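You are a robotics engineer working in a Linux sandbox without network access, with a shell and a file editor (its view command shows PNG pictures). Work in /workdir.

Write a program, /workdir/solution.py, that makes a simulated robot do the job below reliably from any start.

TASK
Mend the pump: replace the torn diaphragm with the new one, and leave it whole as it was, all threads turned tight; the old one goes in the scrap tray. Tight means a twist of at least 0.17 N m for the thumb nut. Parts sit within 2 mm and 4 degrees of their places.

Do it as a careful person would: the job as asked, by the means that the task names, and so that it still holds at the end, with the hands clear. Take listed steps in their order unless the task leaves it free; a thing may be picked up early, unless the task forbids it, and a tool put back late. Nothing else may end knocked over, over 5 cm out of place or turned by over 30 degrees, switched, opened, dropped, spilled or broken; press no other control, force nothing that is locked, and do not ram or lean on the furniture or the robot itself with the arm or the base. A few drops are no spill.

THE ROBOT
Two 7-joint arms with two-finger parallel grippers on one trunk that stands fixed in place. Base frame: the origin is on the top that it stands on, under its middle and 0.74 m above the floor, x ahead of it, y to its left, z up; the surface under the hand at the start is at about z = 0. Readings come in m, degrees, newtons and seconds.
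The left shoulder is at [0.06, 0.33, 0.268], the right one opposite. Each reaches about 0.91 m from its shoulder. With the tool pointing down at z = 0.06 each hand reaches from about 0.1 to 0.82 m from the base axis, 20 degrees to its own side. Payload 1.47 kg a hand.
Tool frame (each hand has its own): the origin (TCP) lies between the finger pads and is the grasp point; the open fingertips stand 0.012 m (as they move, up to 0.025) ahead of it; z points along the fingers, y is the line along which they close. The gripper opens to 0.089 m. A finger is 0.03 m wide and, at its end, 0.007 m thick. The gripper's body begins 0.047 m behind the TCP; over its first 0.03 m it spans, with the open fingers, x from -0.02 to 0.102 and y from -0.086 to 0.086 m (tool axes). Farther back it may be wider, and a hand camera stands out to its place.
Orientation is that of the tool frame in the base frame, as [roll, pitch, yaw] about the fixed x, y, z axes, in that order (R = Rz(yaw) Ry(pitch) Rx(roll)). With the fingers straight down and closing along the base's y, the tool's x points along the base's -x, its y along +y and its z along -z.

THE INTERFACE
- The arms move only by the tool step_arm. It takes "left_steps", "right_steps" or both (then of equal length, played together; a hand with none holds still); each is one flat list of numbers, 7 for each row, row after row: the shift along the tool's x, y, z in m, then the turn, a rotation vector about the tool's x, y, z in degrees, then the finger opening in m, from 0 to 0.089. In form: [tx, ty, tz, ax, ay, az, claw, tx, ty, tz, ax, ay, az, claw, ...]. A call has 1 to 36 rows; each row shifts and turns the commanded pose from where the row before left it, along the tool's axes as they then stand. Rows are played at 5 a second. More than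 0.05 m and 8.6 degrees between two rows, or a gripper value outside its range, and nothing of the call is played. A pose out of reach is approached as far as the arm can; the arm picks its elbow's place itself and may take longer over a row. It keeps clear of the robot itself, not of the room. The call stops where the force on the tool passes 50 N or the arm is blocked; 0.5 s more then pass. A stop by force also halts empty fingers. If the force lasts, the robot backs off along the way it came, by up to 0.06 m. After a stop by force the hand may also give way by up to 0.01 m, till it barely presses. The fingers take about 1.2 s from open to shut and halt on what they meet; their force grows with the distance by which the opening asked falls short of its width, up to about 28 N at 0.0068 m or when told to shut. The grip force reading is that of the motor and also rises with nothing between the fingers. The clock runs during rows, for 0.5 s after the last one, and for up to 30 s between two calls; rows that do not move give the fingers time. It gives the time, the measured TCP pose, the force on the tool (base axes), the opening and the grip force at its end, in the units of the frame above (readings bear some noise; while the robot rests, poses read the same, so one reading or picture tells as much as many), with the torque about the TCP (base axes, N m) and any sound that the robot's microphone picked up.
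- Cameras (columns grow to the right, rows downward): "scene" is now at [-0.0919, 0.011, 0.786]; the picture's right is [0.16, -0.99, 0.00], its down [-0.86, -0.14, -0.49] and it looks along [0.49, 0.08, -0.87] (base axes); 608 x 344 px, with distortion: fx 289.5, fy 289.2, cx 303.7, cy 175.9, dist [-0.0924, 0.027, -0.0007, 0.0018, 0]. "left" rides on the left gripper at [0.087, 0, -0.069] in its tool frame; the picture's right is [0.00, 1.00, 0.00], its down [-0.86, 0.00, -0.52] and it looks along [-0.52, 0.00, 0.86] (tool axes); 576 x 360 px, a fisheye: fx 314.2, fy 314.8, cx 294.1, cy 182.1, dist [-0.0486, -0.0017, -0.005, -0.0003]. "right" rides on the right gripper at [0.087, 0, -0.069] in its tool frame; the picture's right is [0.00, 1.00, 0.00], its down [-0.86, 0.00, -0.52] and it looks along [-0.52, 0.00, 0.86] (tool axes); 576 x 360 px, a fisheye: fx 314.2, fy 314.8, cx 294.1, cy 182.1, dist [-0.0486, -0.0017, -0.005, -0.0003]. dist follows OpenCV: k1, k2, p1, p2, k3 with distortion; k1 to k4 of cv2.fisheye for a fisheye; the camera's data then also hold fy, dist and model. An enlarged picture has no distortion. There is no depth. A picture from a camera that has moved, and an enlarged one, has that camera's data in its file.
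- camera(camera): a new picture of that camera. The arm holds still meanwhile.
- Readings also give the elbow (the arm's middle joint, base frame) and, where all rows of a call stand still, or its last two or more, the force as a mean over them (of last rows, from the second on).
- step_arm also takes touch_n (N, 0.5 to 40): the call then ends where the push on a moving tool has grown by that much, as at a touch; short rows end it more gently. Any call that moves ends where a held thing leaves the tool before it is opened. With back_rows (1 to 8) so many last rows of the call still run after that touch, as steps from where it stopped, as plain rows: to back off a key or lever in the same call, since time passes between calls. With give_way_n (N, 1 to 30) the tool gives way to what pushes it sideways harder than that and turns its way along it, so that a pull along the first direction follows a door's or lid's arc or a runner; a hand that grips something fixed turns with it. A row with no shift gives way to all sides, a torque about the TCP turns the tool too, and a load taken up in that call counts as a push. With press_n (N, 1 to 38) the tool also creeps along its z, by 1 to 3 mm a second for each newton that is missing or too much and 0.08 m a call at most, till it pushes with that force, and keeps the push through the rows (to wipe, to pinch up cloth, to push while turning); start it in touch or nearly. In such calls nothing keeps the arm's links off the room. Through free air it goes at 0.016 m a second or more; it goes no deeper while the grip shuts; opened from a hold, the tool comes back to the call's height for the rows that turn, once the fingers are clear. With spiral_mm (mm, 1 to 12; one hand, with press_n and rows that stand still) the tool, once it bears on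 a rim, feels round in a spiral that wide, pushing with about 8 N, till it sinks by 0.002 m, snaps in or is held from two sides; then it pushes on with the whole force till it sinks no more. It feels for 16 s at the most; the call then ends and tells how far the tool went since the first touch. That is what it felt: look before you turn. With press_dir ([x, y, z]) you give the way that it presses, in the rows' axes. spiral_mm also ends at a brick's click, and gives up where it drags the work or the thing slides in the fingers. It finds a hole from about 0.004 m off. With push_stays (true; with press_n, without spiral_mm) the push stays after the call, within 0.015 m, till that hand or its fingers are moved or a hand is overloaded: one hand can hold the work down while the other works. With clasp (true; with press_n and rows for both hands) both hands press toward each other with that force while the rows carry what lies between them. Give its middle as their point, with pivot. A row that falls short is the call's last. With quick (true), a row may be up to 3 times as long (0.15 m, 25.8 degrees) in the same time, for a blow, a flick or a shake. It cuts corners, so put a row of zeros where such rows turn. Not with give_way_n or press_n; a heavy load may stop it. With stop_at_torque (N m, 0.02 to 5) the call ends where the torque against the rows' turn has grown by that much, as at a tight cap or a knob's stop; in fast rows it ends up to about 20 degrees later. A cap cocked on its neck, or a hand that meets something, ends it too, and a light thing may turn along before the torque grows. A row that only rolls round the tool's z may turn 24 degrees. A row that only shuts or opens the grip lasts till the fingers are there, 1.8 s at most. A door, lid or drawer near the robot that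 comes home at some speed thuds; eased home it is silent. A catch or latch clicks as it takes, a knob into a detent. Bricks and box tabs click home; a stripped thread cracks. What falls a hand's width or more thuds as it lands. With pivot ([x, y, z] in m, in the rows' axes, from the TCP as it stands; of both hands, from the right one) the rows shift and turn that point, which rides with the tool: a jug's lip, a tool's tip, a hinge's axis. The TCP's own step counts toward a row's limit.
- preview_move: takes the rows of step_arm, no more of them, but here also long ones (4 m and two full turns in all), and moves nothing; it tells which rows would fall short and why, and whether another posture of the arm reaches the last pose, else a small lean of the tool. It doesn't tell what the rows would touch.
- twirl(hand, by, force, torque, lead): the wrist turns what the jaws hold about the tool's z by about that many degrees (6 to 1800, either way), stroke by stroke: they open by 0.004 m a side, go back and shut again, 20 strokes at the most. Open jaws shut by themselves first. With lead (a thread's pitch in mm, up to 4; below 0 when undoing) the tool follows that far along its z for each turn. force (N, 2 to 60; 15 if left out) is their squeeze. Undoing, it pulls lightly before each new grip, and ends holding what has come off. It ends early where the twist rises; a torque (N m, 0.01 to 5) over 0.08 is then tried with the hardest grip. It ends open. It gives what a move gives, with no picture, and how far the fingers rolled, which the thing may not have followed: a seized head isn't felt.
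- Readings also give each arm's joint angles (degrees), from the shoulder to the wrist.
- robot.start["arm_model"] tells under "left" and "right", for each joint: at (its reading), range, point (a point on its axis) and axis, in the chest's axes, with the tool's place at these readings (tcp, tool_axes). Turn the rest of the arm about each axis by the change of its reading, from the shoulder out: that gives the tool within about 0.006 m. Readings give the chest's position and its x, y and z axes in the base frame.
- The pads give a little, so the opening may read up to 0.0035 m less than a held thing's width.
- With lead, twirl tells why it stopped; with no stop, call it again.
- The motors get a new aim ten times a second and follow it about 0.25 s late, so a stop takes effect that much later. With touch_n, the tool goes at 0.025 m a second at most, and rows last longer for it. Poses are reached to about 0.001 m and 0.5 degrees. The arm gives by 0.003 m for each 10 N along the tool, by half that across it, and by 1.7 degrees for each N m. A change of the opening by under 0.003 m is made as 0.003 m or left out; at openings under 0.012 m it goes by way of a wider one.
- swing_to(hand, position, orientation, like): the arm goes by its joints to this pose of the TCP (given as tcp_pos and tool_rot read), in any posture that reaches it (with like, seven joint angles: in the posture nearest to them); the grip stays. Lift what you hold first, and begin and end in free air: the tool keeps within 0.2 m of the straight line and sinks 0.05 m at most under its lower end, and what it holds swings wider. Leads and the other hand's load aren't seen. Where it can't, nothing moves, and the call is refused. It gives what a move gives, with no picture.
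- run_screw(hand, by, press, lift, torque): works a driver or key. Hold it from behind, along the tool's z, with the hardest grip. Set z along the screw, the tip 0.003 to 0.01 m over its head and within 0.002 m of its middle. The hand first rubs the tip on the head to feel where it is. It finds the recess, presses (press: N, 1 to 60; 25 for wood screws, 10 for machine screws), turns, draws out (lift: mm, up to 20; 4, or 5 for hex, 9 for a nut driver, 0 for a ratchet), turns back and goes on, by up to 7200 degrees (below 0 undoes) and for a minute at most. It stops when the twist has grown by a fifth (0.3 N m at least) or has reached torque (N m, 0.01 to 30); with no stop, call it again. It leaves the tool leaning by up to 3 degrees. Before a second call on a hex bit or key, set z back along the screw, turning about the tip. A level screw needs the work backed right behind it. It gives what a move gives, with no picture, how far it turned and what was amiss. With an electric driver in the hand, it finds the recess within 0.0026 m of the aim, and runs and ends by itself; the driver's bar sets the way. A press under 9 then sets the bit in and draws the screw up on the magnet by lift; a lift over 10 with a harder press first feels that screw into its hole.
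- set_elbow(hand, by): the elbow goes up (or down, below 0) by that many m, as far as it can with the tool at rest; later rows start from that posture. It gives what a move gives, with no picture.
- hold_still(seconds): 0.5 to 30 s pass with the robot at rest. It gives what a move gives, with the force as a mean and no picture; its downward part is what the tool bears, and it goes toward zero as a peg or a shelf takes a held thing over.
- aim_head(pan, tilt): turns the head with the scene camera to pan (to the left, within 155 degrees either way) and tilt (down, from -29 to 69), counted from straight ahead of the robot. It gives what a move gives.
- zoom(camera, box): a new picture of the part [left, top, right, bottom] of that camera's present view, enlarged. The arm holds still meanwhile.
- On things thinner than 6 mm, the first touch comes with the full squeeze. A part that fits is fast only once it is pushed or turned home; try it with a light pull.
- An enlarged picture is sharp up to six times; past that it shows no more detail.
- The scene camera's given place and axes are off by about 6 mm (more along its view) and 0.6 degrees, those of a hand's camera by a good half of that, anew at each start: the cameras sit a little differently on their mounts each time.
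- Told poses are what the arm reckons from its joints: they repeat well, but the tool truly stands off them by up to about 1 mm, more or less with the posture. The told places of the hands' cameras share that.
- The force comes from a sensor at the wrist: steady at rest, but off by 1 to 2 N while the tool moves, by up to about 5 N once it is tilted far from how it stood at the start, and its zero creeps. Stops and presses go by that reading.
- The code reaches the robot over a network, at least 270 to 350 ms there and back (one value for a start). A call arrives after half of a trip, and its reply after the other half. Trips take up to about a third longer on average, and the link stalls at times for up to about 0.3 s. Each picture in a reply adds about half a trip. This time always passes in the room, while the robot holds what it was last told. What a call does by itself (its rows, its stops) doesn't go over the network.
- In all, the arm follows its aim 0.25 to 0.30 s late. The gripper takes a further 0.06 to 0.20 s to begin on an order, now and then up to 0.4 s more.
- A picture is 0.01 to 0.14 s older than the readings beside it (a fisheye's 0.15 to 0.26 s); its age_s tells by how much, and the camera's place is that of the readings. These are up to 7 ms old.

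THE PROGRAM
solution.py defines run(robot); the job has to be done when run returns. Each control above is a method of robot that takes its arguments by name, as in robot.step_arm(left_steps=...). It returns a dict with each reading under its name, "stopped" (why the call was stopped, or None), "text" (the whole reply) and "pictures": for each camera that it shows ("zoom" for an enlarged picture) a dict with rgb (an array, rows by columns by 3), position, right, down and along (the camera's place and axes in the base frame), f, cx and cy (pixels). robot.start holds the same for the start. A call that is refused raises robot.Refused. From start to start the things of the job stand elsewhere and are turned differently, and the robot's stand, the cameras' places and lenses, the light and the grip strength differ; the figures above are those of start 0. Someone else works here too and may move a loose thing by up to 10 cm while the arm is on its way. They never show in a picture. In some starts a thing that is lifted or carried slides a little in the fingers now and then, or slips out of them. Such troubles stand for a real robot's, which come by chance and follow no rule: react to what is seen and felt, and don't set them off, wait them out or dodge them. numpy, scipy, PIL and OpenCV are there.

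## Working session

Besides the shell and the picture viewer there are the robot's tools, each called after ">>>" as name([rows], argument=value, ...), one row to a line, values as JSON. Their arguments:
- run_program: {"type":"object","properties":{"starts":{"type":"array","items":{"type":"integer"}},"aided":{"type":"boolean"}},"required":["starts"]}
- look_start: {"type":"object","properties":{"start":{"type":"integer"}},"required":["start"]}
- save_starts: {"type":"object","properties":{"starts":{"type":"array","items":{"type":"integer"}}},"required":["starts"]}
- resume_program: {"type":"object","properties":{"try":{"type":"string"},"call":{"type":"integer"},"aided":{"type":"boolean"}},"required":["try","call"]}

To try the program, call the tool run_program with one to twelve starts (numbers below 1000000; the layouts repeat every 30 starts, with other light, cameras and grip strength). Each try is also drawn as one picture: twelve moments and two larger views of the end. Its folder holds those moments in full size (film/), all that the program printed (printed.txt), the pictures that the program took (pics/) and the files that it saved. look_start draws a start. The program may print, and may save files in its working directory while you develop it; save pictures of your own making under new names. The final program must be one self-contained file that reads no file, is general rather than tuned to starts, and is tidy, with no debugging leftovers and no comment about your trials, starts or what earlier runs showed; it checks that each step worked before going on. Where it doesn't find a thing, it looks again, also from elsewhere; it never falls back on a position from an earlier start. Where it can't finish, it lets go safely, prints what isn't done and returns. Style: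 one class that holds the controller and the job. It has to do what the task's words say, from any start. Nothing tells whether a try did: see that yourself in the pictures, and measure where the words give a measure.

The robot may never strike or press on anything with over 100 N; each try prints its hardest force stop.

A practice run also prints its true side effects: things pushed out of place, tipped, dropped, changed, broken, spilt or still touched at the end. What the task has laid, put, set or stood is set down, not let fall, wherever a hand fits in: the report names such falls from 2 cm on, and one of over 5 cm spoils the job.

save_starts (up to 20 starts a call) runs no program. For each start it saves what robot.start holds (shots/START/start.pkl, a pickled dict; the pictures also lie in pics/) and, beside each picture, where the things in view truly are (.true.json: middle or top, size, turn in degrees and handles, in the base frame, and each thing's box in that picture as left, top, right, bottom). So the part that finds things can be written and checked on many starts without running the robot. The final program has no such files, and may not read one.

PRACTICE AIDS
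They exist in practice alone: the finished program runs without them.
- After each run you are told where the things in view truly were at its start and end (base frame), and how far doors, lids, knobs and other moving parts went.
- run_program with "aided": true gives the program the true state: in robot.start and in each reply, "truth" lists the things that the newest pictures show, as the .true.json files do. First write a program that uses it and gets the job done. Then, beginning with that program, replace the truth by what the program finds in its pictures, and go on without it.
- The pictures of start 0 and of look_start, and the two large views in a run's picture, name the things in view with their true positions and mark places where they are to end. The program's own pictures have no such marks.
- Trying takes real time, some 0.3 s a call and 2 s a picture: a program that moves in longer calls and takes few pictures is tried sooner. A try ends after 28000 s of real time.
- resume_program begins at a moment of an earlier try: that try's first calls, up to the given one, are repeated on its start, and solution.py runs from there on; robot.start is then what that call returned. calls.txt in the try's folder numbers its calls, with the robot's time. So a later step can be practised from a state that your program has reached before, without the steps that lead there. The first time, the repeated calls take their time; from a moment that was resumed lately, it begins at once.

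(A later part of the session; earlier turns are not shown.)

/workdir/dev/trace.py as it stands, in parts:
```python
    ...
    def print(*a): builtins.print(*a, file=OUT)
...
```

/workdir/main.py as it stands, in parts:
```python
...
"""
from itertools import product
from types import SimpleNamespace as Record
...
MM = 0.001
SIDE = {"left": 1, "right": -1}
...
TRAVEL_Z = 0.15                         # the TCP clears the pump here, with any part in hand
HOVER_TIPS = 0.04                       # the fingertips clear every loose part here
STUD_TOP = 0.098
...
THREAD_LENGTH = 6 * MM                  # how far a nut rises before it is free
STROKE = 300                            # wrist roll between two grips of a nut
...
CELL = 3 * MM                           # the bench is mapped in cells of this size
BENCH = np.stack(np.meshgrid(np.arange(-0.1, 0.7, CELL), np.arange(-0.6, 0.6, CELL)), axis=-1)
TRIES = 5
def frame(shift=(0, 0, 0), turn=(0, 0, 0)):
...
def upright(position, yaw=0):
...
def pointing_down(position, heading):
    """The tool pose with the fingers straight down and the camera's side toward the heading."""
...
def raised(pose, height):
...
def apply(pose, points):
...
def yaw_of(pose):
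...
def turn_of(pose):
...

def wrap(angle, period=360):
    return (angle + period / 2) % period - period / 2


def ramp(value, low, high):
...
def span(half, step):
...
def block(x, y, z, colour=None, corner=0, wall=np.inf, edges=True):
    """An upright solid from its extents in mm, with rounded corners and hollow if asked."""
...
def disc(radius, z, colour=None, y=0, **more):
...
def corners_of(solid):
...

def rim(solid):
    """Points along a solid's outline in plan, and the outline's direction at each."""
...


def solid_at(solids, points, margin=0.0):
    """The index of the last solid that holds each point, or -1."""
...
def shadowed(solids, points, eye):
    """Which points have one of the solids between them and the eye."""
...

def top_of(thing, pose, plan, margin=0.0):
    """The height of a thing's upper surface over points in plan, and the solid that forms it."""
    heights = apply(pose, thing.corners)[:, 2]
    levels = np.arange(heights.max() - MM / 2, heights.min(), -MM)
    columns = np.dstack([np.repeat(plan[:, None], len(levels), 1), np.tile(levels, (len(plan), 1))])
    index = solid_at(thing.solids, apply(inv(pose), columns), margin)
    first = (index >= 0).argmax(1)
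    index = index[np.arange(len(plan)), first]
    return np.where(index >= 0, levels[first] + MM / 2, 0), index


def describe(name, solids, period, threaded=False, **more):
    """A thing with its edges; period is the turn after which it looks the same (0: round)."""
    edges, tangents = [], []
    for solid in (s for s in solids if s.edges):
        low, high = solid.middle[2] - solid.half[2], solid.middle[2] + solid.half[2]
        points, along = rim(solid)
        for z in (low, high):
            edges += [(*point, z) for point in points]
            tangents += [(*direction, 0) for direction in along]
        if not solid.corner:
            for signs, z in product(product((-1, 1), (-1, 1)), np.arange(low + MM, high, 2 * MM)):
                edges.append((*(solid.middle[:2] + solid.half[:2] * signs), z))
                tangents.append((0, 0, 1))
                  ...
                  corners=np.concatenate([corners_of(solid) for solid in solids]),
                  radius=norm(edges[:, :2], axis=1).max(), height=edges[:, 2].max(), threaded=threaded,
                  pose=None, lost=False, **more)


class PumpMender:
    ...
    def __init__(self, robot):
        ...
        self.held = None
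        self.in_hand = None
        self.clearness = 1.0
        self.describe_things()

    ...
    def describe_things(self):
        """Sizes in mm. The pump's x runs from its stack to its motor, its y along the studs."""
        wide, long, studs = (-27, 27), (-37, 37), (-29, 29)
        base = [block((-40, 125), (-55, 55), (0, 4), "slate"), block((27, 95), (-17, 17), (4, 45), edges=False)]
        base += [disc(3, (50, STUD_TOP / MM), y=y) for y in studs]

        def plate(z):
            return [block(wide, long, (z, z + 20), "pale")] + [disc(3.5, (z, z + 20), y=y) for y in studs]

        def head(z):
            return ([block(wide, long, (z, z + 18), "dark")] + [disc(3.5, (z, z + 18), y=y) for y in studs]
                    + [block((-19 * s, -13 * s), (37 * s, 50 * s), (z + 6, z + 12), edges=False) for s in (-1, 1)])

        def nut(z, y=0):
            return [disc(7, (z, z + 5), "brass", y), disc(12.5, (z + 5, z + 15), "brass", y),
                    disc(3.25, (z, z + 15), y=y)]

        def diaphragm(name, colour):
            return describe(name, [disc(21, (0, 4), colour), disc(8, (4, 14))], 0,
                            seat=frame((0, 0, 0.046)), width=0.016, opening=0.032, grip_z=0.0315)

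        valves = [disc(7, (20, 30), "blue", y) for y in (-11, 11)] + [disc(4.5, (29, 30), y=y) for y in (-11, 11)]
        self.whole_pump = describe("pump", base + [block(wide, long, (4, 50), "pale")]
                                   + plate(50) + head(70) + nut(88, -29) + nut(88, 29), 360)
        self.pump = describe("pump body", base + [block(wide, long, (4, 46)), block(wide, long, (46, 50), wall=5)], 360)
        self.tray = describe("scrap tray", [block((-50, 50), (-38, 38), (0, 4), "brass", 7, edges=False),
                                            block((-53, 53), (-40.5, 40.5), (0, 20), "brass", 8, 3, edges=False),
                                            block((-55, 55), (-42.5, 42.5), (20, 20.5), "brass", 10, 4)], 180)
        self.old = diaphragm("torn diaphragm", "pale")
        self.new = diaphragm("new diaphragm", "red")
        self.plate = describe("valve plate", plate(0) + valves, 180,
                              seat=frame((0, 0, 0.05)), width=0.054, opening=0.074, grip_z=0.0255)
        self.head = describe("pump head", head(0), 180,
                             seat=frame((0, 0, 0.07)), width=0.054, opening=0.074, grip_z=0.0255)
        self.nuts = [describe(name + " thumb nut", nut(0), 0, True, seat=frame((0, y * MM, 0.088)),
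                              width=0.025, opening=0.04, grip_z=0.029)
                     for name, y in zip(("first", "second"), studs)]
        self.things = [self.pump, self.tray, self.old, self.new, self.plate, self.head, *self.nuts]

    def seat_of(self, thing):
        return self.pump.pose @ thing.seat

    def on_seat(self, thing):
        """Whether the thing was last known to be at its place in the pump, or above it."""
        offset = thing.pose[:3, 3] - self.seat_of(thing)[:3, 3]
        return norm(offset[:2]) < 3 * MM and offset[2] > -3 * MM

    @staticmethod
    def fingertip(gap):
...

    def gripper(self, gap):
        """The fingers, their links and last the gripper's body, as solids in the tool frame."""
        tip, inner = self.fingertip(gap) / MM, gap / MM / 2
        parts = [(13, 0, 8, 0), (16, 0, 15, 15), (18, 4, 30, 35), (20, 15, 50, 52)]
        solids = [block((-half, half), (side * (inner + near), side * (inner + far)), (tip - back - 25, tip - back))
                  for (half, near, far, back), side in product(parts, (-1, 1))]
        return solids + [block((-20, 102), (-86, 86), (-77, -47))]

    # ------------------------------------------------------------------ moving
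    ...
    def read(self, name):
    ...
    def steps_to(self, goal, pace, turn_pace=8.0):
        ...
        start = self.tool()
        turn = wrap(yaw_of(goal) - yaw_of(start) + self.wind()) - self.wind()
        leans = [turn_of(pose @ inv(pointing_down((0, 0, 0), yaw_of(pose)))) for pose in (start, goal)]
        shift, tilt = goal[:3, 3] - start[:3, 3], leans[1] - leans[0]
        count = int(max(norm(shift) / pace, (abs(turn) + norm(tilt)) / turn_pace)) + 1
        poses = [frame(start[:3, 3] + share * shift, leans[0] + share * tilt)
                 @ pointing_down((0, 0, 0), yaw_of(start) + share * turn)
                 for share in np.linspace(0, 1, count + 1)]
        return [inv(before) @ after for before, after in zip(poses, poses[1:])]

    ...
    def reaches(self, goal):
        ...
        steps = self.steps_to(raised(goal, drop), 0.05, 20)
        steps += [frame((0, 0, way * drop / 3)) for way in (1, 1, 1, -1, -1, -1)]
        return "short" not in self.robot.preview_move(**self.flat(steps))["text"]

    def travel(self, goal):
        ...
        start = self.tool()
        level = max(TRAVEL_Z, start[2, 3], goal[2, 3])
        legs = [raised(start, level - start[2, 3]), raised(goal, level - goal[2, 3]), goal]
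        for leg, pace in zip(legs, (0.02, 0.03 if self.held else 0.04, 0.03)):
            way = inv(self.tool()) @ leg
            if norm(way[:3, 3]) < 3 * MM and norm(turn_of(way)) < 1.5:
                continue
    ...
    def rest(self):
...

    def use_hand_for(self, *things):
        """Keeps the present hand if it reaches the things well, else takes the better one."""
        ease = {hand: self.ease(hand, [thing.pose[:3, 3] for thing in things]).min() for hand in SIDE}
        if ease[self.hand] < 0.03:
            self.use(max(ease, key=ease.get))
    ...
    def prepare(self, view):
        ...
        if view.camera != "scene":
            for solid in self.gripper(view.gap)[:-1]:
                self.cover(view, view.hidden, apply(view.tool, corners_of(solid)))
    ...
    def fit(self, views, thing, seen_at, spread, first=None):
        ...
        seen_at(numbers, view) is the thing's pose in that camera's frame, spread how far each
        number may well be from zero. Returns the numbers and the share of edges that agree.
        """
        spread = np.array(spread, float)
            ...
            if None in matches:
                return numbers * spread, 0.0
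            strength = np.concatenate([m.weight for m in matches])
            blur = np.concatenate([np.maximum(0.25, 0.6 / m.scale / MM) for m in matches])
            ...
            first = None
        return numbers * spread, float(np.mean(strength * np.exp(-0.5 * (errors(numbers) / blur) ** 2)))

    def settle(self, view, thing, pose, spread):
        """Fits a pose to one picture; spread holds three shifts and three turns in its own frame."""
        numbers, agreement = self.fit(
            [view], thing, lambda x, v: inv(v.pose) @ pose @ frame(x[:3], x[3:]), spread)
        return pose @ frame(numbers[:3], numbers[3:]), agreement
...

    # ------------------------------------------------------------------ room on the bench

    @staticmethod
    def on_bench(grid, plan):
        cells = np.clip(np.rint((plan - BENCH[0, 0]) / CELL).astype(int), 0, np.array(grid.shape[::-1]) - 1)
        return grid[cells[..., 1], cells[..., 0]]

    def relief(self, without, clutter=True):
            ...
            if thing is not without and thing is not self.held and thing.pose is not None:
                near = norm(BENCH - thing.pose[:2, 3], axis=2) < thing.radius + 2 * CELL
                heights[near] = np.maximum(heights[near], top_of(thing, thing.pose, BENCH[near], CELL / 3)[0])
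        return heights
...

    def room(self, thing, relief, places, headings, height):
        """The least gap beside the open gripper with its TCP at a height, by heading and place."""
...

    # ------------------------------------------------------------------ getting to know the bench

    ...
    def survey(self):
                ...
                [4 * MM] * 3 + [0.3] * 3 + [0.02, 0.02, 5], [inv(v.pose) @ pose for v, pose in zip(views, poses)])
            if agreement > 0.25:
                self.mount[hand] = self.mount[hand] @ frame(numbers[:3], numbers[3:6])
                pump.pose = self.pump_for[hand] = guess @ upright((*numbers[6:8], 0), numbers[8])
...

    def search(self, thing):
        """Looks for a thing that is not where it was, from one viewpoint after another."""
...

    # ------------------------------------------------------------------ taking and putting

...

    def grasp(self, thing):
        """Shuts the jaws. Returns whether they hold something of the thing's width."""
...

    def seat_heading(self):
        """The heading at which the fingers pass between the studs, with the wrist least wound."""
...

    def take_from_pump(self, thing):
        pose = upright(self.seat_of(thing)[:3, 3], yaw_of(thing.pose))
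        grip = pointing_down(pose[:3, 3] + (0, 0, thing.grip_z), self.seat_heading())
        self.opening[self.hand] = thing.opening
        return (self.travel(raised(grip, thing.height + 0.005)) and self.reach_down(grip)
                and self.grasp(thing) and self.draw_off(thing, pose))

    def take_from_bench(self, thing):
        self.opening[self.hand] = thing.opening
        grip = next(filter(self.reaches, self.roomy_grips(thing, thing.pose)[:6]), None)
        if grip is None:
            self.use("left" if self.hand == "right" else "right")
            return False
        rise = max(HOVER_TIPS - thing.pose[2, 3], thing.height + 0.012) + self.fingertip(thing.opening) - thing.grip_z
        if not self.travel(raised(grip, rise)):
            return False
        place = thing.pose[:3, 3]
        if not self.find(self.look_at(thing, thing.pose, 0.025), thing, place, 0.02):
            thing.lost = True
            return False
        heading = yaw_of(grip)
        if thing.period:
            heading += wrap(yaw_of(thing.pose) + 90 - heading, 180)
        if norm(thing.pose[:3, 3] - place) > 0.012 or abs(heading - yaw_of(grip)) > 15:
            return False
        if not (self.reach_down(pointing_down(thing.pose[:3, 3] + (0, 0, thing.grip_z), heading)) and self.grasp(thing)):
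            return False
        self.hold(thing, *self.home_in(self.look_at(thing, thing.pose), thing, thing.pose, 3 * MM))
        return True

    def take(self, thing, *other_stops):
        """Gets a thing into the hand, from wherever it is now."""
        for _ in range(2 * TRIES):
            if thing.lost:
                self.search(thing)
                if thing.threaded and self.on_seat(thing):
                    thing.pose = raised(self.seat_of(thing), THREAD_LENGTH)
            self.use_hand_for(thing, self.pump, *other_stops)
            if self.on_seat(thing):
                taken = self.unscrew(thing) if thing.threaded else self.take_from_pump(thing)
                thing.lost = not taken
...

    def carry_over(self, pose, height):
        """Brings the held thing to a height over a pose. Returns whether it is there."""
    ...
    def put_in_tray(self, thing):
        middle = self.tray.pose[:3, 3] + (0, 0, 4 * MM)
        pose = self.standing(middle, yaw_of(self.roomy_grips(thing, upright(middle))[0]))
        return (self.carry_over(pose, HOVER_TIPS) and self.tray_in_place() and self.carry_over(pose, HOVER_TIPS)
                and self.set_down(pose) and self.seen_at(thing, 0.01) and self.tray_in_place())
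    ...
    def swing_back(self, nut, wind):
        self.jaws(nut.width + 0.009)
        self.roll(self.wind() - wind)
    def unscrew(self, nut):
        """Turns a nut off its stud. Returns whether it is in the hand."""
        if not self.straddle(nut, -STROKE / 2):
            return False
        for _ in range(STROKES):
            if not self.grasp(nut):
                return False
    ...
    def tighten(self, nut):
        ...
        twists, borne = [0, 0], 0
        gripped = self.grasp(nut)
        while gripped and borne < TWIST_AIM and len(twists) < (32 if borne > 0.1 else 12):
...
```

View /workdir/pics/a.png

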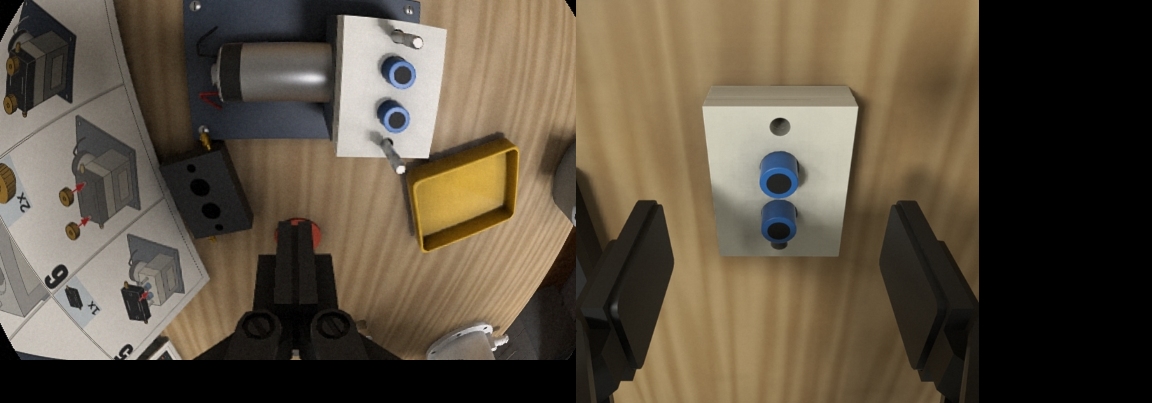

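```bash
cd /workdir && cp main.py main_v3.py && cat > edit1.py <<'E'
s=open('main.py').read()
def rep(a,b,n=1):
    global s
    assert s.count(a)==n,(a,s.count(a))
    s=s.replace(a,b)
def cut(a,b,new):
    global s
    assert s.count(a)==1 and s.count(b)==1,(a,s.count(a),b,s.count(b))
    i=s.index(a); j=s.index(b); assert i<j
    s=s[:i]+new+s[j:]

rep('''BENCH = np.stack(''','''LEVEL = 2 * MM                          # and the room over it in layers of this height
BENCH = np.stack(''')
rep('''def wrap(angle, period=360):''','''def turn_between(before, after):
    """The shortest turn that takes one direction to another."""
    axis = np.cross(before, after) + (0, 1e-12, 0)
    return axis / norm(axis) * np.degrees(np.arctan2(norm(axis), np.dot(before, after)))


def tilt_of(pose):
    return norm(turn_between((0, 0, 1), pose[:3, 2]))


def lean_of(tool):
    return turn_between((0, 0, -1), tool[:3, 2])


def heading_of(tool):
    return yaw_of(frame(turn=-lean_of(tool)) @ tool)


def wrap(angle, period=360):''')
rep('''def rim(solid):''','''def probes_of(solid):
    """Points all through a solid's box, about a centimetre apart."""
    steps = [np.linspace(-half, half, int(half / 0.006) + 2) for half in solid.half]
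    return solid.middle + list(product(*steps))


def rim(solid):''')
cut('def top_of(','def describe(','''def top_of(thing, pose, plan, margin=0.0):
    """The height of a thing's upper surface over points in plan, and the solid that forms it."""
    heights = apply(pose, thing.corners)[:, 2]
    levels = np.arange(heights.max() - MM / 2, heights.min(), -MM)
    columns = np.dstack([np.repeat(plan[:, None], len(levels), 1), np.tile(levels, (len(plan), 1))])
    index = solid_at(thing.solids, apply(inv(pose), columns), margin)
    first = (index >= 0).argmax(1)
    index = index[np.arange(len(plan)), first]
    return np.where(index >= 0, levels[first] + MM / 2, 0), index


def handle(side, middle, width, depth, pitches=(0, 0)):
    """A place to grip a thing, in mm: the fingertips go from that side to a depth past the middle.

    The tool may be pitched about the line between its pads within the given range.
    """
    turn = frame(turn={"above": (180, 0, 0), "beside": (90, 0, 0), "below": (0, 0, 0)}[side])
    return Record(side=side, pose=upright(np.array(middle) * MM, -90) @ turn, width=width * MM,
                  opening=(width + (20 if width > 50 else 16)) * MM, depth=depth * MM,
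                  pitches=np.arange(pitches[0], pitches[1] + 1, 10))


''')
cut('        def plate(z):','    def seat_of(self','''        def plate(z):
            return ([block(wide, long, (z, z + 20), "pale")] + [disc(3.5, (z, z + 20), y=y) for y in studs]
                    + [disc(7, (z + 14, z + 20), y=y) for y in valves])

        def head(z):
            barbs = [block((-19 * s, -13 * s), (37 * s, 50 * s), (z + 6, z + 12), "brass", edges=False)
                     for s in (-1, 1)]
            return ([block(wide, long, (z, z + 18), "dark")] + [disc(3.5, (z, z + 18), y=y) for y in studs]
                    + [disc(7.5, (z, z + 10), y=y) for y in valves] + barbs)

        def nut(z, y=0):
            return [disc(7, (z, z + 5), "brass", y), disc(12.5, (z + 5, z + 15), "brass", y),
                    disc(3.25, (z, z + 15), y=y)]

        def part(name, solids, period, y, z, handles, threaded=False):
            top = handles[0]
            grip_z = top.pose[2, 3] - top.depth + self.fingertip(top.width)
            return describe(name, solids, period, threaded, seat=frame((0, y * MM, z * MM)),
                            handles=handles, opening=top.opening, grip_z=grip_z)

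        def slab(name, solids, z, height):
            return part(name, solids, 180, 0, z, [
                handle("above", (0, 0, height / 2), 54, height / 2 - 3, (-20, 60)),
                handle("below", (0, 22, height / 2), 54, 1, (-20, 20)),
                handle("beside", (-20, 0, height / 2), height, 3)])

        def diaphragm(name, colour):
            return part(name, [disc(21, (0, 4), colour), disc(8, (4, 14))], 0, 0, 46, [
                handle("above", (0, 0, 10), 16, 4), handle("below", (0, 0, 2), 42, 1, (-20, 20))])

        self.whole_pump = describe("pump", base + [block(wide, long, (4, 50), "pale")]
                                   + plate(50) + head(70) + nut(88, -29) + nut(88, 29), 360)
        self.pump = describe("pump body", base + [block(wide, long, (4, 46)), block(wide, long, (46, 50), wall=5)], 360)
        self.tray = describe("scrap tray", [block((-50, 50), (-38, 38), (0, 4), "brass", 7, edges=False),
                                            block((-53, 53), (-40.5, 40.5), (0, 20), "brass", 8, 3, edges=False),
                                            block((-55, 55), (-42.5, 42.5), (20, 20.5), "brass", 10, 4)], 180,
                             handles=[], seat=None)
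        self.old = diaphragm("torn diaphragm", "pale")
        self.new = diaphragm("new diaphragm", "red")
        self.plate = slab("valve plate", plate(0) + [disc(7, (20, 30), y=y, edges=False) for y in valves], 50, 20)
        self.head = slab("pump head", head(0), 70, 18)
        self.nuts = [part(name + " thumb nut", nut(0), 0, y, 88, [
            handle("above", (0, 0, 10), 24, 6.5, (-20, 200)), handle("below", (0, 0, 2.5), 14, 1)], True)
            for name, y in zip(("first", "second"), studs)]
        self.valves = [part(name + " valve", [disc(7, (0, 16), "blue"), disc(4.5, (15, 16))], 0, y, 64, [
            handle("above", (0, 0, 12), 14, 4, (-20, 100)), handle("below", (0, 0, 4), 14, 1)])
            for name, y in zip(("first", "second"), valves)]
        self.things = [self.pump, self.tray, self.old, self.new, self.plate, self.head, *self.nuts, *self.valves]

''')
rep('''        wide, long, studs = (-27, 27), (-37, 37), (-29, 29)
''','''        wide, long, studs, valves = (-27, 27), (-37, 37), (-29, 29), (-11, 11)
''')
rep('''        offset = thing.pose[:3, 3] - self.seat_of(thing)[:3, 3]
        return norm(offset[:2]) < 3 * MM and offset[2] > -3 * MM
''','''        offset = inv(self.seat_of(thing)) @ thing.pose
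        square = not thing.period or abs(wrap(yaw_of(offset), 180)) < 8
        return square and tilt_of(offset) < 8 and norm(offset[:2, 3]) < 3 * MM and offset[2, 3] > -3 * MM
''')
rep('''        """The fingers, their links and last the gripper's body, as solids in the tool frame."""''',
    '''        """The fingers and their links at an opening, as solids in the tool frame."""''')
rep('''        solids = [block((-half, half), (side * (inner + near), side * (inner + far)), (tip - back - 25, tip - back))
                  for (half, near, far, back), side in product(parts, (-1, 1))]
        return solids + [block((-20, 102), (-86, 86), (-77, -47))]
''','''        return [block((-half, half), (side * (inner + near), side * (inner + far)), (tip - back - 25, tip - back))
                for (half, near, far, back), side in product(parts, (-1, 1))]

    def hand_probes(self, *gaps):
        """Points of the whole hand and wrist, with the fingers at these openings."""
        body = [block((-20, 102), (-86, 86), (-77, -47)), block((-45, 45), (-45, 45), (-200, -130))]
        return np.concatenate([probes_of(solid) for solid in sum(map(self.gripper, gaps), body)])
''')
rep('''    def gripper(self, gap):''','''    def fingers(self, gap):''')
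rep('''sum(map(self.gripper, gaps), body)''','''sum(map(self.fingers, gaps), body)''')
rep('''self.gripper(view.gap)[:-1]''','''self.fingers(view.gap)''')
rep('''        turn = wrap(yaw_of(goal) - yaw_of(start) + self.wind()) - self.wind()
        leans = [turn_of(pose @ inv(pointing_down((0, 0, 0), yaw_of(pose)))) for pose in (start, goal)]
        shift, tilt = goal[:3, 3] - start[:3, 3], leans[1] - leans[0]
''','''        turn = wrap(heading_of(goal) - heading_of(start) + self.wind()) - self.wind()
        shift, tilt = goal[:3, 3] - start[:3, 3], lean_of(goal) - lean_of(start)
''')
rep('''        poses = [frame(start[:3, 3] + share * shift, leans[0] + share * tilt)
                 @ pointing_down((0, 0, 0), yaw_of(start) + share * turn)
''','''        poses = [frame(start[:3, 3] + share * shift, lean_of(start) + share * tilt)
                 @ pointing_down((0, 0, 0), heading_of(start) + share * turn)
''')
rep('''        steps += [frame((0, 0, way * drop / 3)) for way in (1, 1, 1, -1, -1, -1)]
''','''        steps += [frame(goal[2, :3] * way * drop / 3) for way in (-1, -1, -1, 1, 1, 1)]
''')
rep('''        level = max(TRAVEL_Z, start[2, 3], goal[2, 3])
''','''        level = max(TRAVEL_Z, start[2, 3], goal[2, 3])
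        if self.held:
            level = max(level, *(STUD_TOP + 0.02 + pose[2, 3] - apply(pose @ self.in_hand, self.held.edges)[:, 2].min()
                                 for pose in (start, goal)))
''')
rep('''        self.in_hand = None
''','''        self.in_hand = None
        self.held_gap = 0.0
''')

# ---- finding
rep('''        number may well be from zero. Returns the numbers and the share of edges that agree.
''','''        number may well be from zero. Returns the numbers and how well each edge point agrees.
''')
rep('''                return numbers * spread, 0.0
''','''                return numbers * spread, np.zeros(1)
''')
rep('''        return numbers * spread, float(np.mean(strength * np.exp(-0.5 * (errors(numbers) / blur) ** 2)))
''','''        return numbers * spread, strength * np.exp(-0.5 * (errors(numbers) / blur) ** 2)
''')
cut('    def settle(self','    # ------------------------------------------------------------------ room on','''    def settle(self, views, thing, pose, spread):
        """Fits a pose to pictures; spread holds three shifts and three turns in the base's axes."""
        middle = frame(apply(pose, thing.middle)[0])

        def moved(numbers):
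            return middle @ frame(numbers[:3], numbers[3:]) @ inv(middle) @ pose

        numbers, agreements = self.fit(views, thing, lambda x, view: inv(view.pose) @ moved(x), spread)
        return moved(numbers), agreements

    def snap_near(self, view, thing, pose, reach):
        """Shifts and turns a pose in plan to where the edges lie best, within reach."""
        step = max(reach / 12, MM / 2)
        middle = frame(apply(pose, thing.middle)[0])
        turns = np.array([upright((0, 0, 0), yaw) for yaw in (span(5, 2.5) if thing.period else [0])])
        nearby = np.repeat(turns[None], len(span(reach, step)) ** 2, axis=0)
        nearby[..., :2, 3] = np.array(list(product(span(reach, step), repeat=2)))[:, None]
        return self.snap(view, thing, middle @ nearby.reshape(-1, 4, 4) @ inv(middle) @ pose, 0.7 * step)

    def home_in(self, view, thing, pose, reach, depth=0.0):
        """Finds a thing by its edges within reach of a pose in plan; depth frees its height."""
        pose, agreements = self.settle([view], thing, self.snap_near(view, thing, pose, reach),
                                       (5 * MM, 5 * MM, depth, 0, 0, 5 if thing.period else 0))
        return pose, agreements.mean()

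    @staticmethod
    def skin(thing, rest):
        """Points on top of a thing lying in a way, grouped by colour, and a ring just outside it."""
        plan = np.array(list(product(span(thing.radius * 1.5, thing.radius / 12), repeat=2)))
        height, index = top_of(thing, rest, plan)
        colours = np.array([solid.colour for solid in thing.solids] + [None])[index]
        groups = {colour: np.c_[plan, height][colours == colour] for colour in set(colours) - {None}}
        inside = (index >= 0).astype(np.uint8).reshape(int(np.sqrt(len(plan))), -1)
        distance = cv2.distanceTransform(1 - inside, cv2.DIST_L2, 3).ravel()
        ring = np.c_[plan, np.full(len(plan), np.median(height[index >= 0]))][(distance > 1.5) & (distance < 3.5)]
        total = sum(np.sqrt(len(points)) for points in groups.values())
        patches = [(colour, points, np.sqrt(len(points)) / total) for colour, points in groups.items()]
        return [(colour, apply(inv(rest), points[::len(points) // 40 + 1]), weight)
                for colour, points, weight in patches + [(thing.colour, ring, -0.5)]]

    def likeness(self, views, skin, poses):
        """How well the pictures' colours suit a thing at each of these poses, up to 1."""
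        return sum(weight * self.sample(view.colours[colour],
                                        self.project(view, apply(inv(view.pose) @ poses, points))).mean(-1)
                   for view in views for colour, points, weight in skin) / len(views)

    def guesses(self, views, thing, near, radius, rest, relief=None):
        """The poses within radius of a place at which the colours suit a thing lying in that way.

        It rests on the relief, or else at the height of the place.
        """
        skin = self.skin(thing, rest)
        step = max(min(thing.radius / 8, 8 * MM), radius / 70)
        plan = np.array(list(product(span(radius, step), repeat=2))) + near[:2]
        symmetry = thing.period if abs(rest[2, 2]) > 0.99 else 360
        layers = []
        for yaw in np.arange(0, symmetry or 1, 7.5 if thing.period else 20):
            turned = upright((0, 0, 0), yaw) @ rest
            floor = np.full(len(plan), near[2])
            if relief is not None:
                points = apply(turned, thing.edges[::len(thing.edges) // 60 + 1])
                floor = (self.on_bench(relief, plan[:, None] + points[:, :2]) - points[:, 2]).max(1)
            layers.append(np.repeat(turned[None], len(plan), axis=0))
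            layers[-1][:, :3, 3] += np.c_[plan, floor]
        scores = np.array([self.likeness(views, skin, layer) for layer in layers])
        found = []
        while len(found) < 3 and scores.max() > 0.25:
            layer, place = np.unravel_index(scores.argmax(), scores.shape)
            found.append(Record(pose=layers[layer][place], likeness=scores.max(), skin=skin, reach=1.5 * step))
            scores[:, norm(plan - plan[place], axis=1) < thing.radius * 0.7] = 0
        return found

    def note(self, thing, pose):
        """Takes a pose as the thing's; of two that look the same, the one nearer to the last."""
        if thing.period == 180 and thing.pose is not None and pose[:3, 0] @ thing.pose[:3, 0] < 0:
            pose = pose @ frame(turn=(0, 0, 180))
        thing.pose, thing.lost = pose, False

    def find(self, view, thing, near, radius):
        """Updates an upright thing's pose from one picture. Returns whether it was seen."""
        found = []
        for guess in self.guesses([view], thing, near, radius, np.eye(4)):
            pose, agreement = self.home_in(view, thing, guess.pose, guess.reach)
            likeness = self.likeness([view], guess.skin, pose)
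            if likeness > 0.35 and agreement > 0.25:
                found.append((likeness + agreement, pose))
        if found:
            self.note(thing, max(found, key=lambda entry: entry[0])[1])
        return bool(found)

    @staticmethod
    def rests(thing):
        """Ways in which a thing may lie, each with its middle over the origin."""
        tilts = (20, 44, 65, 90, 115, 142, 160) if thing.handles else ()
        turns = [(0, 0, 0), (0, 180, 0)] + [(0, tilt, 0) for tilt in tilts]
        turns += [(tilt, 0, 0) for tilt in tilts if thing.period]
        for turn in turns if thing.handles else turns[:1]:
            pose = frame(turn=turn)
            yield frame((*-apply(pose, thing.middle)[0, :2], -apply(pose, thing.edges)[:, 2].min())) @ pose

    def recognise(self, views, thing, near, radius):
        """Finds a thing lying in any way in pictures from several sides. Returns whether it is there."""
        relief = cv2.morphologyEx(self.relief(thing, clutter=False), cv2.MORPH_OPEN, np.ones((4, 4)))
        guesses = [guess for rest in self.rests(thing)
                   for guess in self.guesses(views, thing, near, radius, rest, relief)[:2]]
        guesses.sort(key=lambda guess: -guess.likeness)
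        poses = [self.snap_near(views[0], thing, guess.pose, guess.reach) for guess in guesses[:14]]
        if thing.handles and norm(self.seat_of(thing)[:2, 3] - near[:2]) < radius:
            poses += [raised(self.seat_of(thing), rise) for rise in (0, 3 * MM, 6 * MM)]
        others = [other for other in self.things if other is not thing and other.pose is not None]
        best, best_score = None, 0
        for pose in poses:
            for _ in range(2):
                pose, agreements = self.settle(views, thing, pose, (4 * MM,) * 3 + (8,) * 3)
            middle = apply(pose, thing.middle)
            likeness = self.likeness(views, self.skin(thing, pose - np.diag((0, 0, 0, 0))
                                                      if False else frame(-middle[0] * (1, 1, 0)) @ pose), pose)
            score = likeness + 4 * (agreements - 0.2).sum() / len(thing.edges) / len(views)
            possible = (apply(pose, thing.edges)[:, 2].min() > -2.5 * MM and
                        all(norm(apply(other.pose, other.middle) - middle) > 6 * MM for other in others))
            if possible and likeness > 0.35 and agreements.mean() > 0.3 and score > best_score:
                best, best_score = pose, score
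        if best is not None:
            level = turn_between(best[:3, 2], (0, 0, 1)) * (tilt_of(best) < 3)
            self.note(thing, frame(best[:3, 3], level) @ frame(-best[:3, 3]) @ best)
        return best is not None

    def spots(self, view, thing, near, radius):
        """Places within radius where a picture shows the thing's colour, those of no known thing first."""
        known = np.zeros_like(view.hidden)
        for other in self.things:
            if other is not thing and other.pose is not None:
                for solid in other.solids:
                    if (solid.colour == "brass") == (thing.colour == "brass"):
                        self.cover(view, known, apply(other.pose, corners_of(solid)))
        share = view.colours[thing.colour] * (1 - 0.6 * cv2.dilate(known, np.ones((7, 7))))
        ground = np.dstack([BENCH, self.relief(thing, clutter=False) + thing.middle[0, 2]])
        plan = self.sample(share, self.project(view, apply(inv(view.pose), ground))) * np.where(self.clutter, 0.4, 1)
        size = thing.radius / CELL
        scores = cv2.GaussianBlur(plan, (0, 0), size / 2) - 0.6 * cv2.GaussianBlur(plan, (0, 0), 1.5 * size)
        scores[norm(BENCH - near[:2], axis=2) > radius] = 0
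        while scores.max() > 0.12:
            place = ground[np.unravel_index(scores.argmax(), scores.shape)]
            scores[norm(BENCH - place[:2], axis=2) < 0.03] = 0
            yield place

''')
rep('''            likeness = self.likeness(views, self.skin(thing, pose - np.diag((0, 0, 0, 0))
                                                      if False else frame(-middle[0] * (1, 1, 0)) @ pose), pose)
''','''            likeness = self.likeness(views, self.skin(thing, frame(-middle[0] * (1, 1, 0)) @ pose), pose)
''')
rep('''                  radius=norm(edges[:, :2], axis=1).max(), height=edges[:, 2].max(), threaded=threaded,
                  pose=None, lost=False, **more)''','''                  radius=norm(edges[:, :2], axis=1).max(), height=edges[:, 2].max(),
                  middle=np.array([(0, 0, edges[:, 2].max() / 2)]), colour=solids[0].colour,
                  threaded=threaded, pose=None, lost=False, **more)''')

# ---- room
rep('''                near = norm(BENCH - thing.pose[:2, 3], axis=2) < thing.radius + 2 * CELL
''','''                near = norm(BENCH - apply(thing.pose, thing.middle)[0, :2], axis=2) < thing.radius + 3 * CELL
''')
cut('    def room(self','    # ------------------------------------------------------------------ getting to know','''    def clearance(self, relief):
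        """For each layer over the bench, the distance in plan to whatever reaches up into it."""
        return np.array([self.distance_to(relief > level - MM) for level in np.arange(0, TRAVEL_Z, LEVEL)])

    def room(self, clearance, points):
        """The least gap beside each set of points."""
        layers = np.clip(points[..., 2] // LEVEL, 0, len(clearance) - 1).astype(int)
        return clearance[(layers, *self.cells(points[..., :2]))].min(-1)

    def awkwardness(self, headings):
        """A cost for headings that wind the wrist far or swing the camera away from the robot."""
        wind = abs(wrap(headings - heading_of(self.tool()) + self.wind()))
        return 0.1 * ramp(wind, 30, 120) + 2 * ramp(wind, 120, 165) + 0.4 * ramp(abs(wrap(headings)), 90, 0)

    def tool_on(self, handle, pitch, depth):
        """The pose of the tool that grips a handle, in the thing's frame."""
        return handle.pose @ frame(turn=(0, pitch, 0)) @ frame((0, 0, depth - self.fingertip(handle.width)))

    def grips(self, thing, pose):
        """The ways in which the hand has room to grip a thing lying at a pose, the best first.

        A plain one is from straight above an upright thing, as it is needed at the pump.
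        """
        clearance, grips = self.clearance(self.relief(thing)), []
        turns = [upright((0, 0, 0), yaw) for yaw in np.arange(0, 360, thing.period or 15)]
        for handle in thing.handles:
            probes = self.hand_probes(handle.width, handle.opening)
            for turn, pitch, depth, roll in product(turns, handle.pitches, {handle.depth, MM}, {0, thing.period}):
                tool = pose @ turn @ self.tool_on(handle, pitch, depth) @ upright((0, 0, 0), roll)
                lean = norm(lean_of(tool))
                gap = self.room(clearance, apply(tool, probes)) if lean < 45 and abs(tool[2, 1]) < 0.45 else 0
                if gap and not (roll and pitch):
                    plain = handle.side == "above" and pitch == 0 and depth == handle.depth and lean < 0.5
                    cost = (self.awkwardness(heading_of(tool)) + ramp(gap, 0.02, 0) + (gap < 1.5 * CELL) + lean / 60
                            + abs(pitch) / 80 + 0.3 * (depth < handle.depth) + 1.5 * (not plain))
                    grips.append(Record(tool=tool, handle=handle, plain=plain, cost=cost))
        return sorted(grips, key=lambda grip: grip.cost)

    def stance(self):
        """The tool pose that sets the held thing on the origin, as upright as the hand allows."""
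        down = pointing_down((0, 0, 0), 0)
        turn = turn_between((down @ self.in_hand)[:3, 2], (0, 0, 1))
        for share in np.linspace(min(1, 60 / (norm(turn) + 1e-9)), 0, 13):
            tool = frame(turn=share * turn) @ down
            lowest = apply(tool @ self.in_hand, self.held.edges)[:, 2].min()
            hand = apply(tool, self.hand_probes(self.held_gap, self.held_gap + 0.016))[:, 2].min()
            if hand > lowest - 3 * MM:
                break
        return frame((*-apply(tool @ self.in_hand, self.held.middle)[0, :2], -min(lowest, hand))) @ tool

    def free_place(self, thing):
        """A pose on bare bench near the pump for the held thing, with room to take it up again."""
        relief, pump = self.relief(thing), self.pump.pose[:2, 3]
        free = self.distance_to(relief > 0)
        places = np.array(list(product(span(0.3, 0.012), repeat=2))) + pump
        around, ease = self.on_bench(free, places) - thing.radius, self.ease(self.hand, places)
        possible = (around > 0.005) & (ease > 0)
        if not possible.any():
            raise RuntimeError(f"there is no room for the {thing.name}")
        places, around, ease = places[possible], around[possible], ease[possible]
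        stances = [upright((0, 0, 0), heading) @ self.stance() for heading in np.arange(0, 360, 30)]
        clearance, probes = self.clearance(relief), self.hand_probes(thing.opening)
        gaps = np.array([self.room(clearance, np.c_[places, 0 * ease][:, None]
                                   + np.maximum(apply(stance, probes), (-1, -1, LEVEL))) for stance in stances])
        way = np.linspace(pump, places, 12, axis=1)
        passed_over = (self.on_bench(free, way) < thing.radius).sum(1) / 12 * norm(places - pump, axis=1)
        cost = (self.awkwardness(np.arange(0, 360, 30))[:, None] + 3 * ramp(gaps, 0.025, 0) + ramp(around, 0.04, 0)
                + ramp(ease, 0.06, 0) + 2 * norm(places - pump, axis=1) + 8 * passed_over)
        for _ in range(4 * TRIES):
            heading, place = np.unravel_index(cost.argmin(), cost.shape)
            tool = frame((*places[place], 0)) @ stances[heading]
            if self.reaches(tool):
                return tool @ self.in_hand
            cost[heading] += 5 * (norm(places - places[place], axis=1) < 0.06)
        raise RuntimeError(f"no free place for the {thing.name} is within reach")

''')
rep('''    def on_bench(grid, plan):
        cells = np.clip(np.rint((plan - BENCH[0, 0]) / CELL).astype(int), 0, np.array(grid.shape[::-1]) - 1)
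        return grid[cells[..., 1], cells[..., 0]]
''','''    def cells(plan):
        cells = np.clip(np.rint((plan - BENCH[0, 0]) / CELL).astype(int), 0, np.array(BENCH.shape[1::-1]) - 1)
        return cells[..., 1], cells[..., 0]

    def on_bench(self, grid, plan):
        return grid[self.cells(plan)]
''')
rep('''            if agreement > 0.25:
                self.mount[hand]''','''            if agreements.mean() > 0.25:
                self.mount[hand]''')
rep('''            numbers, agreement = self.fit(
                views, pump''','''            numbers, agreements = self.fit(
                views, pump''')
cut('    def search(self','    # ------------------------------------------------------------------ taking and','''    def examine(self, thing, place):
        """Views a place from all round, where the hand has room. Returns whether the thing is there."""
        self.use_hand_for(place)
        clearance, views = self.clearance(self.relief(thing)), []
        tall = [other for other in self.things if other is not thing and other.pose is not None]
        for height, wind in product((max(TRAVEL_Z, place[2] + 0.085), 0.32), (135, 45, -45, -135)):
            goal = pointing_down((*place[:2], height), heading_of(self.tool()) + wind - self.wind())
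            eye = (goal @ self.mount[self.hand])[None, :3, 3]
            hidden = any(shadowed(other.solids, apply(inv(other.pose), place[None]), apply(inv(other.pose), eye)[0])[0]
                         for other in tall if other.pose[2, 3] + other.height > place[2] + 0.02)
            if (len(views) < (4 if height < 0.3 else 2) and not hidden
                    and self.room(clearance, apply(goal, self.hand_probes(0.089))) > 0.01 and self.travel(goal)):
                views.append(self.look(place, thing.radius + 0.045))
        return len(views) > 1 and self.recognise(views, thing, place, 0.035)

    def search(self, thing):
        """Looks for a thing that is not where it was, from one viewpoint after another."""
        near, tried = thing.pose[:3, 3] * (1, 1, 0), []
        self.opening[self.hand] = 0.089
        for radius, turn in ((0.1, 0), (0.33, None), (0.25, 120), (0.25, -120), (0.45, None), (0.35, 0)):
            if turn is None:
                self.rest()
            else:
                over = np.clip(near[:2], (0.18, -0.25), (0.36, 0.25))
                self.travel(pointing_down((*over, 0.25), heading_of(self.tool()) + turn))
            view = self.look(near, radius, "scene" if turn is None else None)
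            for place in islice(self.spots(view, thing, near, radius), 1 if radius < 0.2 else 3):
                if all(norm(place - before) > 0.02 for before in tried):
                    tried.append(place)
                    if self.examine(thing, place):
                        return
        raise RuntimeError(f"could not find the {thing.name}")

''')
rep('from itertools import product','from itertools import islice, product')
rep('''    def use_hand_for(self, *things):
        """Keeps the present hand if it reaches the things well, else takes the better one."""
        ease = {hand: self.ease(hand, [thing.pose[:3, 3] for thing in things]).min() for hand in SIDE}
''','''    def use_hand_for(self, *places):
        """Keeps the present hand if it reaches the places well, else takes the better one."""
        ease = {hand: self.ease(hand, places).min() for hand in SIDE}
''')

# ---- taking
cut('    def grasp(self','    def seat_heading(','''    def grasp(self, handle):
        """Shuts the jaws. Returns whether they hold something of the handle's width."""
        self.jaws(0.0)
        return abs(self.read("finger_gap") - handle.width) < 3 * MM

    def let_go(self, thing):
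        opening = thing.opening
        if self.held:
            thing.pose, opening = self.tool() @ self.in_hand, max(opening, self.held_gap + 0.014)
        self.held = None
        self.jaws(opening)

    def still_held(self):
        """Checks the grip; a thing that has left it is to be looked for near the hand."""
        if self.held and self.read("finger_gap") < self.held_gap - 5 * MM:
            print(f"The {self.held.name} has left the fingers.")
            thing = self.held
            self.let_go(thing)
            thing.lost = True
        return self.held is not None

    def hold(self, thing, pose, clearness=1.0):
        """Notes how a gripped thing lies in the hand, and how well a picture agreed with that."""
        self.held, self.held_gap = thing, float(self.read("finger_gap"))
        self.in_hand, self.clearness = inv(self.tool()) @ pose, clearness

    def look_at(self, thing, pose, margin=0.012):
        return self.look(apply(pose, thing.middle)[0], thing.radius + margin)

    def check_hold(self):
        """Looks whether the held thing has slid between the pads, and if so measures it anew."""
        thing = self.held
        view = self.look_at(thing, self.tool() @ self.in_hand)
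        if not self.still_held():
            return False
        expected = view.tool @ self.in_hand
        pose, agreements = self.settle([view], thing, expected, (MM, MM, 0, 0, 0, 0))
        if norm(pose[:3, 3] - expected[:3, 3]) < 0.4 * MM and agreements.mean() > 0.75 * self.clearness:
            return True
        pads = frame((0, 0, 0.015))

        def slid(x, y, z, pitch):
            return view.tool @ pads @ frame((x, y, z), (0, pitch, 0)) @ inv(pads) @ self.in_hand

        slides = list(product(span(8 * MM, MM), [0], span(10 * MM, MM), span(20, 4)))
        poses = np.array([slid(*slide) for slide in slides])
        rough = slides[int(norm(poses - self.snap(view, thing, poses, 0.6 * MM), axis=(1, 2)).argmin())]
        numbers, agreements = self.fit([view], thing, lambda x, v: inv(v.pose) @ slid(*(rough + x)),
                                       (3 * MM, 0.5 * MM, 3 * MM, 6))
        self.hold(thing, slid(*(rough + numbers)), agreements.mean())
        print(f"The {thing.name} has slid in the fingers.")
        return True

''')
cut('    def take_from_pump(self','    def carry_over(','''    def take_from_pump(self, thing):
        pose = upright((*self.seat_of(thing)[:2, 3], thing.pose[2, 3]), yaw_of(thing.pose))
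        grip = pointing_down(pose[:3, 3] + (0, 0, thing.grip_z), self.seat_heading())
        self.opening[self.hand] = thing.opening
        return (self.travel(raised(grip, thing.height + 0.015)) and self.reach_down(grip)
                and self.grasp(thing.handles[0]) and self.draw_off(thing, pose))

    def hover(self, thing, grip):
        """Brings the open hand low over a thing on the bench. Returns whether it got there."""
        self.opening[self.hand] = grip.handle.opening
        tips = apply(grip.tool, self.hand_probes(grip.handle.opening))[:, 2].min()
        top = apply(thing.pose, thing.edges)[:, 2].max()
        return self.travel(raised(grip.tool, max(HOVER_TIPS, top + 0.012) - tips))

    def take_from_bench(self, thing, grip):
        """Takes an upright thing, after a close look whether it is still there."""
        place, heading = thing.pose[:3, 3], yaw_of(grip.tool)
        thing.lost = True
        if not (self.hover(thing, grip) and self.find(self.look_at(thing, thing.pose, 0.025), thing, place, 0.02)):
            return False
        turn = wrap(yaw_of(thing.pose) + 90 - heading, 180) if thing.period else 0
        if norm(thing.pose[:3, 3] - place) > 0.012 or abs(turn) > 15:
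            return False
        tool = pointing_down(thing.pose[:3, 3] + (0, 0, thing.grip_z), heading + turn)
        if not (self.reach_down(tool) and self.grasp(grip.handle)):
            thing.lost = True
            return False
        self.hold(thing, *self.home_in(self.look_at(thing, thing.pose), thing, thing.pose, 3 * MM))
        return True

    def hand_over(self, thing):
        """Passes a thing that is held from below to the other hand, which grips it from above."""
        giver, taker = self.hand, "left" if self.hand == "right" else "right"
        level = frame((0.33, 0, 0.22), (-90 * SIDE[giver], 0, 0)) @ pointing_down((0, 0, 0), -90 * SIDE[giver])
        if not (self.travel(level) and self.still_held()):
            return
        pose, top = self.tool() @ self.in_hand, thing.handles[0]
        other_end = frame((0, -0.9 * apply(inv(self.in_hand), np.array([(0, 0, 0.025)]))[0, 1], 0))
        tools = [pose @ other_end @ upright((0, 0, 0), yaw) @ self.tool_on(top, 0, MM)
                 for yaw in np.arange(0, 360, thing.period or 5)]
        tool, back = max(tools, key=lambda tool: tool[2, 0]), frame((0, 0, -0.06))
        held, self.held, self.hand = self.held, None, taker
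        self.opening[taker] = top.opening
        passed = self.travel(tool @ back) and not self.move(tool, 4 * MM, touch_n=5) and self.grasp(top)
        self.hand, leaving = (taker, giver) if passed else (giver, taker)
        keeping, self.hand = self.hand, leaving
        self.jaws(0.089 if thing.period else 0.06)
        self.move(self.tool() @ back)
        self.rest()
        self.hand, self.held = keeping, held
        if passed:
            self.hold(thing, pose)

    def set_right(self, thing, grip):
        """Picks up a thing that lies badly and puts it on free bench, as upright as it can."""
        if self.hover(thing, grip) and self.reach_down(grip.tool) and self.grasp(grip.handle):
            if self.draw_off(thing, thing.pose) and grip.handle.side == "below":
                self.hand_over(thing)
            for _ in range(TRIES):
                if self.still_held():
                    self.put_on_bench(thing)
        thing.lost = True

    def take(self, thing, *other_stops):
        """Gets a thing into the hand, from wherever it is now and however it lies."""
        for _ in range(3 * TRIES):
            if thing.lost:
                self.search(thing)
            self.use_hand_for(*(stop.pose[:3, 3] for stop in (thing, self.pump, *other_stops)))
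            taken = False
            if self.on_seat(thing):
                taken = self.unscrew(thing) if thing.threaded else self.take_from_pump(thing)
                thing.lost = not taken
            else:
                grip = next((grip for grip in self.grips(thing, thing.pose)[:12] if self.reaches(grip.tool)), None)
                if grip is None:
                    self.use("left" if self.hand == "right" else "right")
                elif grip.plain:
                    taken = self.take_from_bench(thing, grip)
                else:
                    self.set_right(thing, grip)
            if taken and self.still_held():
                return
            self.still_held()
            self.let_go(thing)
        raise RuntimeError(f"could not take the {thing.name}")

''')
rep('''        pose = self.standing(middle, yaw_of(self.roomy_grips(thing, upright(middle))[0]))
''','''        grips = [grip for grip in self.grips(thing, upright(middle)) if grip.plain]
        pose = self.standing(middle, yaw_of(grips[0].tool if grips else self.tool()))
''')
rep('''            if not self.grasp(nut):''','''            if not self.grasp(nut.handles[0]):''',2)
rep('''        gripped = self.grasp(nut)''','''        gripped = self.grasp(nut.handles[0])''')
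rep('''self.jaws(nut.width + 0.009)''','''self.jaws(nut.opening - 0.006)''')
rep('''        if not self.straddle(nut, -STROKE / 2):
''','''        nut.pose = raised(self.seat_of(nut), np.clip(self.risen(nut), 0, THREAD_LENGTH))
        if not self.straddle(nut, -STROKE / 2):
''')
open('main.py','w').write(s)
E
python3 edit1.py && python3 -c "import main" && grep -n "roomy\|candidates\|\.width\|self.gripper" main.py
```

```text
246:            grip_z = top.pose[2, 3] - top.depth + self.fingertip(top.width)
751:        return handle.pose @ frame(turn=(0, pitch, 0)) @ frame((0, 0, depth - self.fingertip(handle.width)))
761:            probes = self.hand_probes(handle.width, handle.opening)
915:        return abs(self.read("finger_gap") - handle.width) < 3 * MM
```

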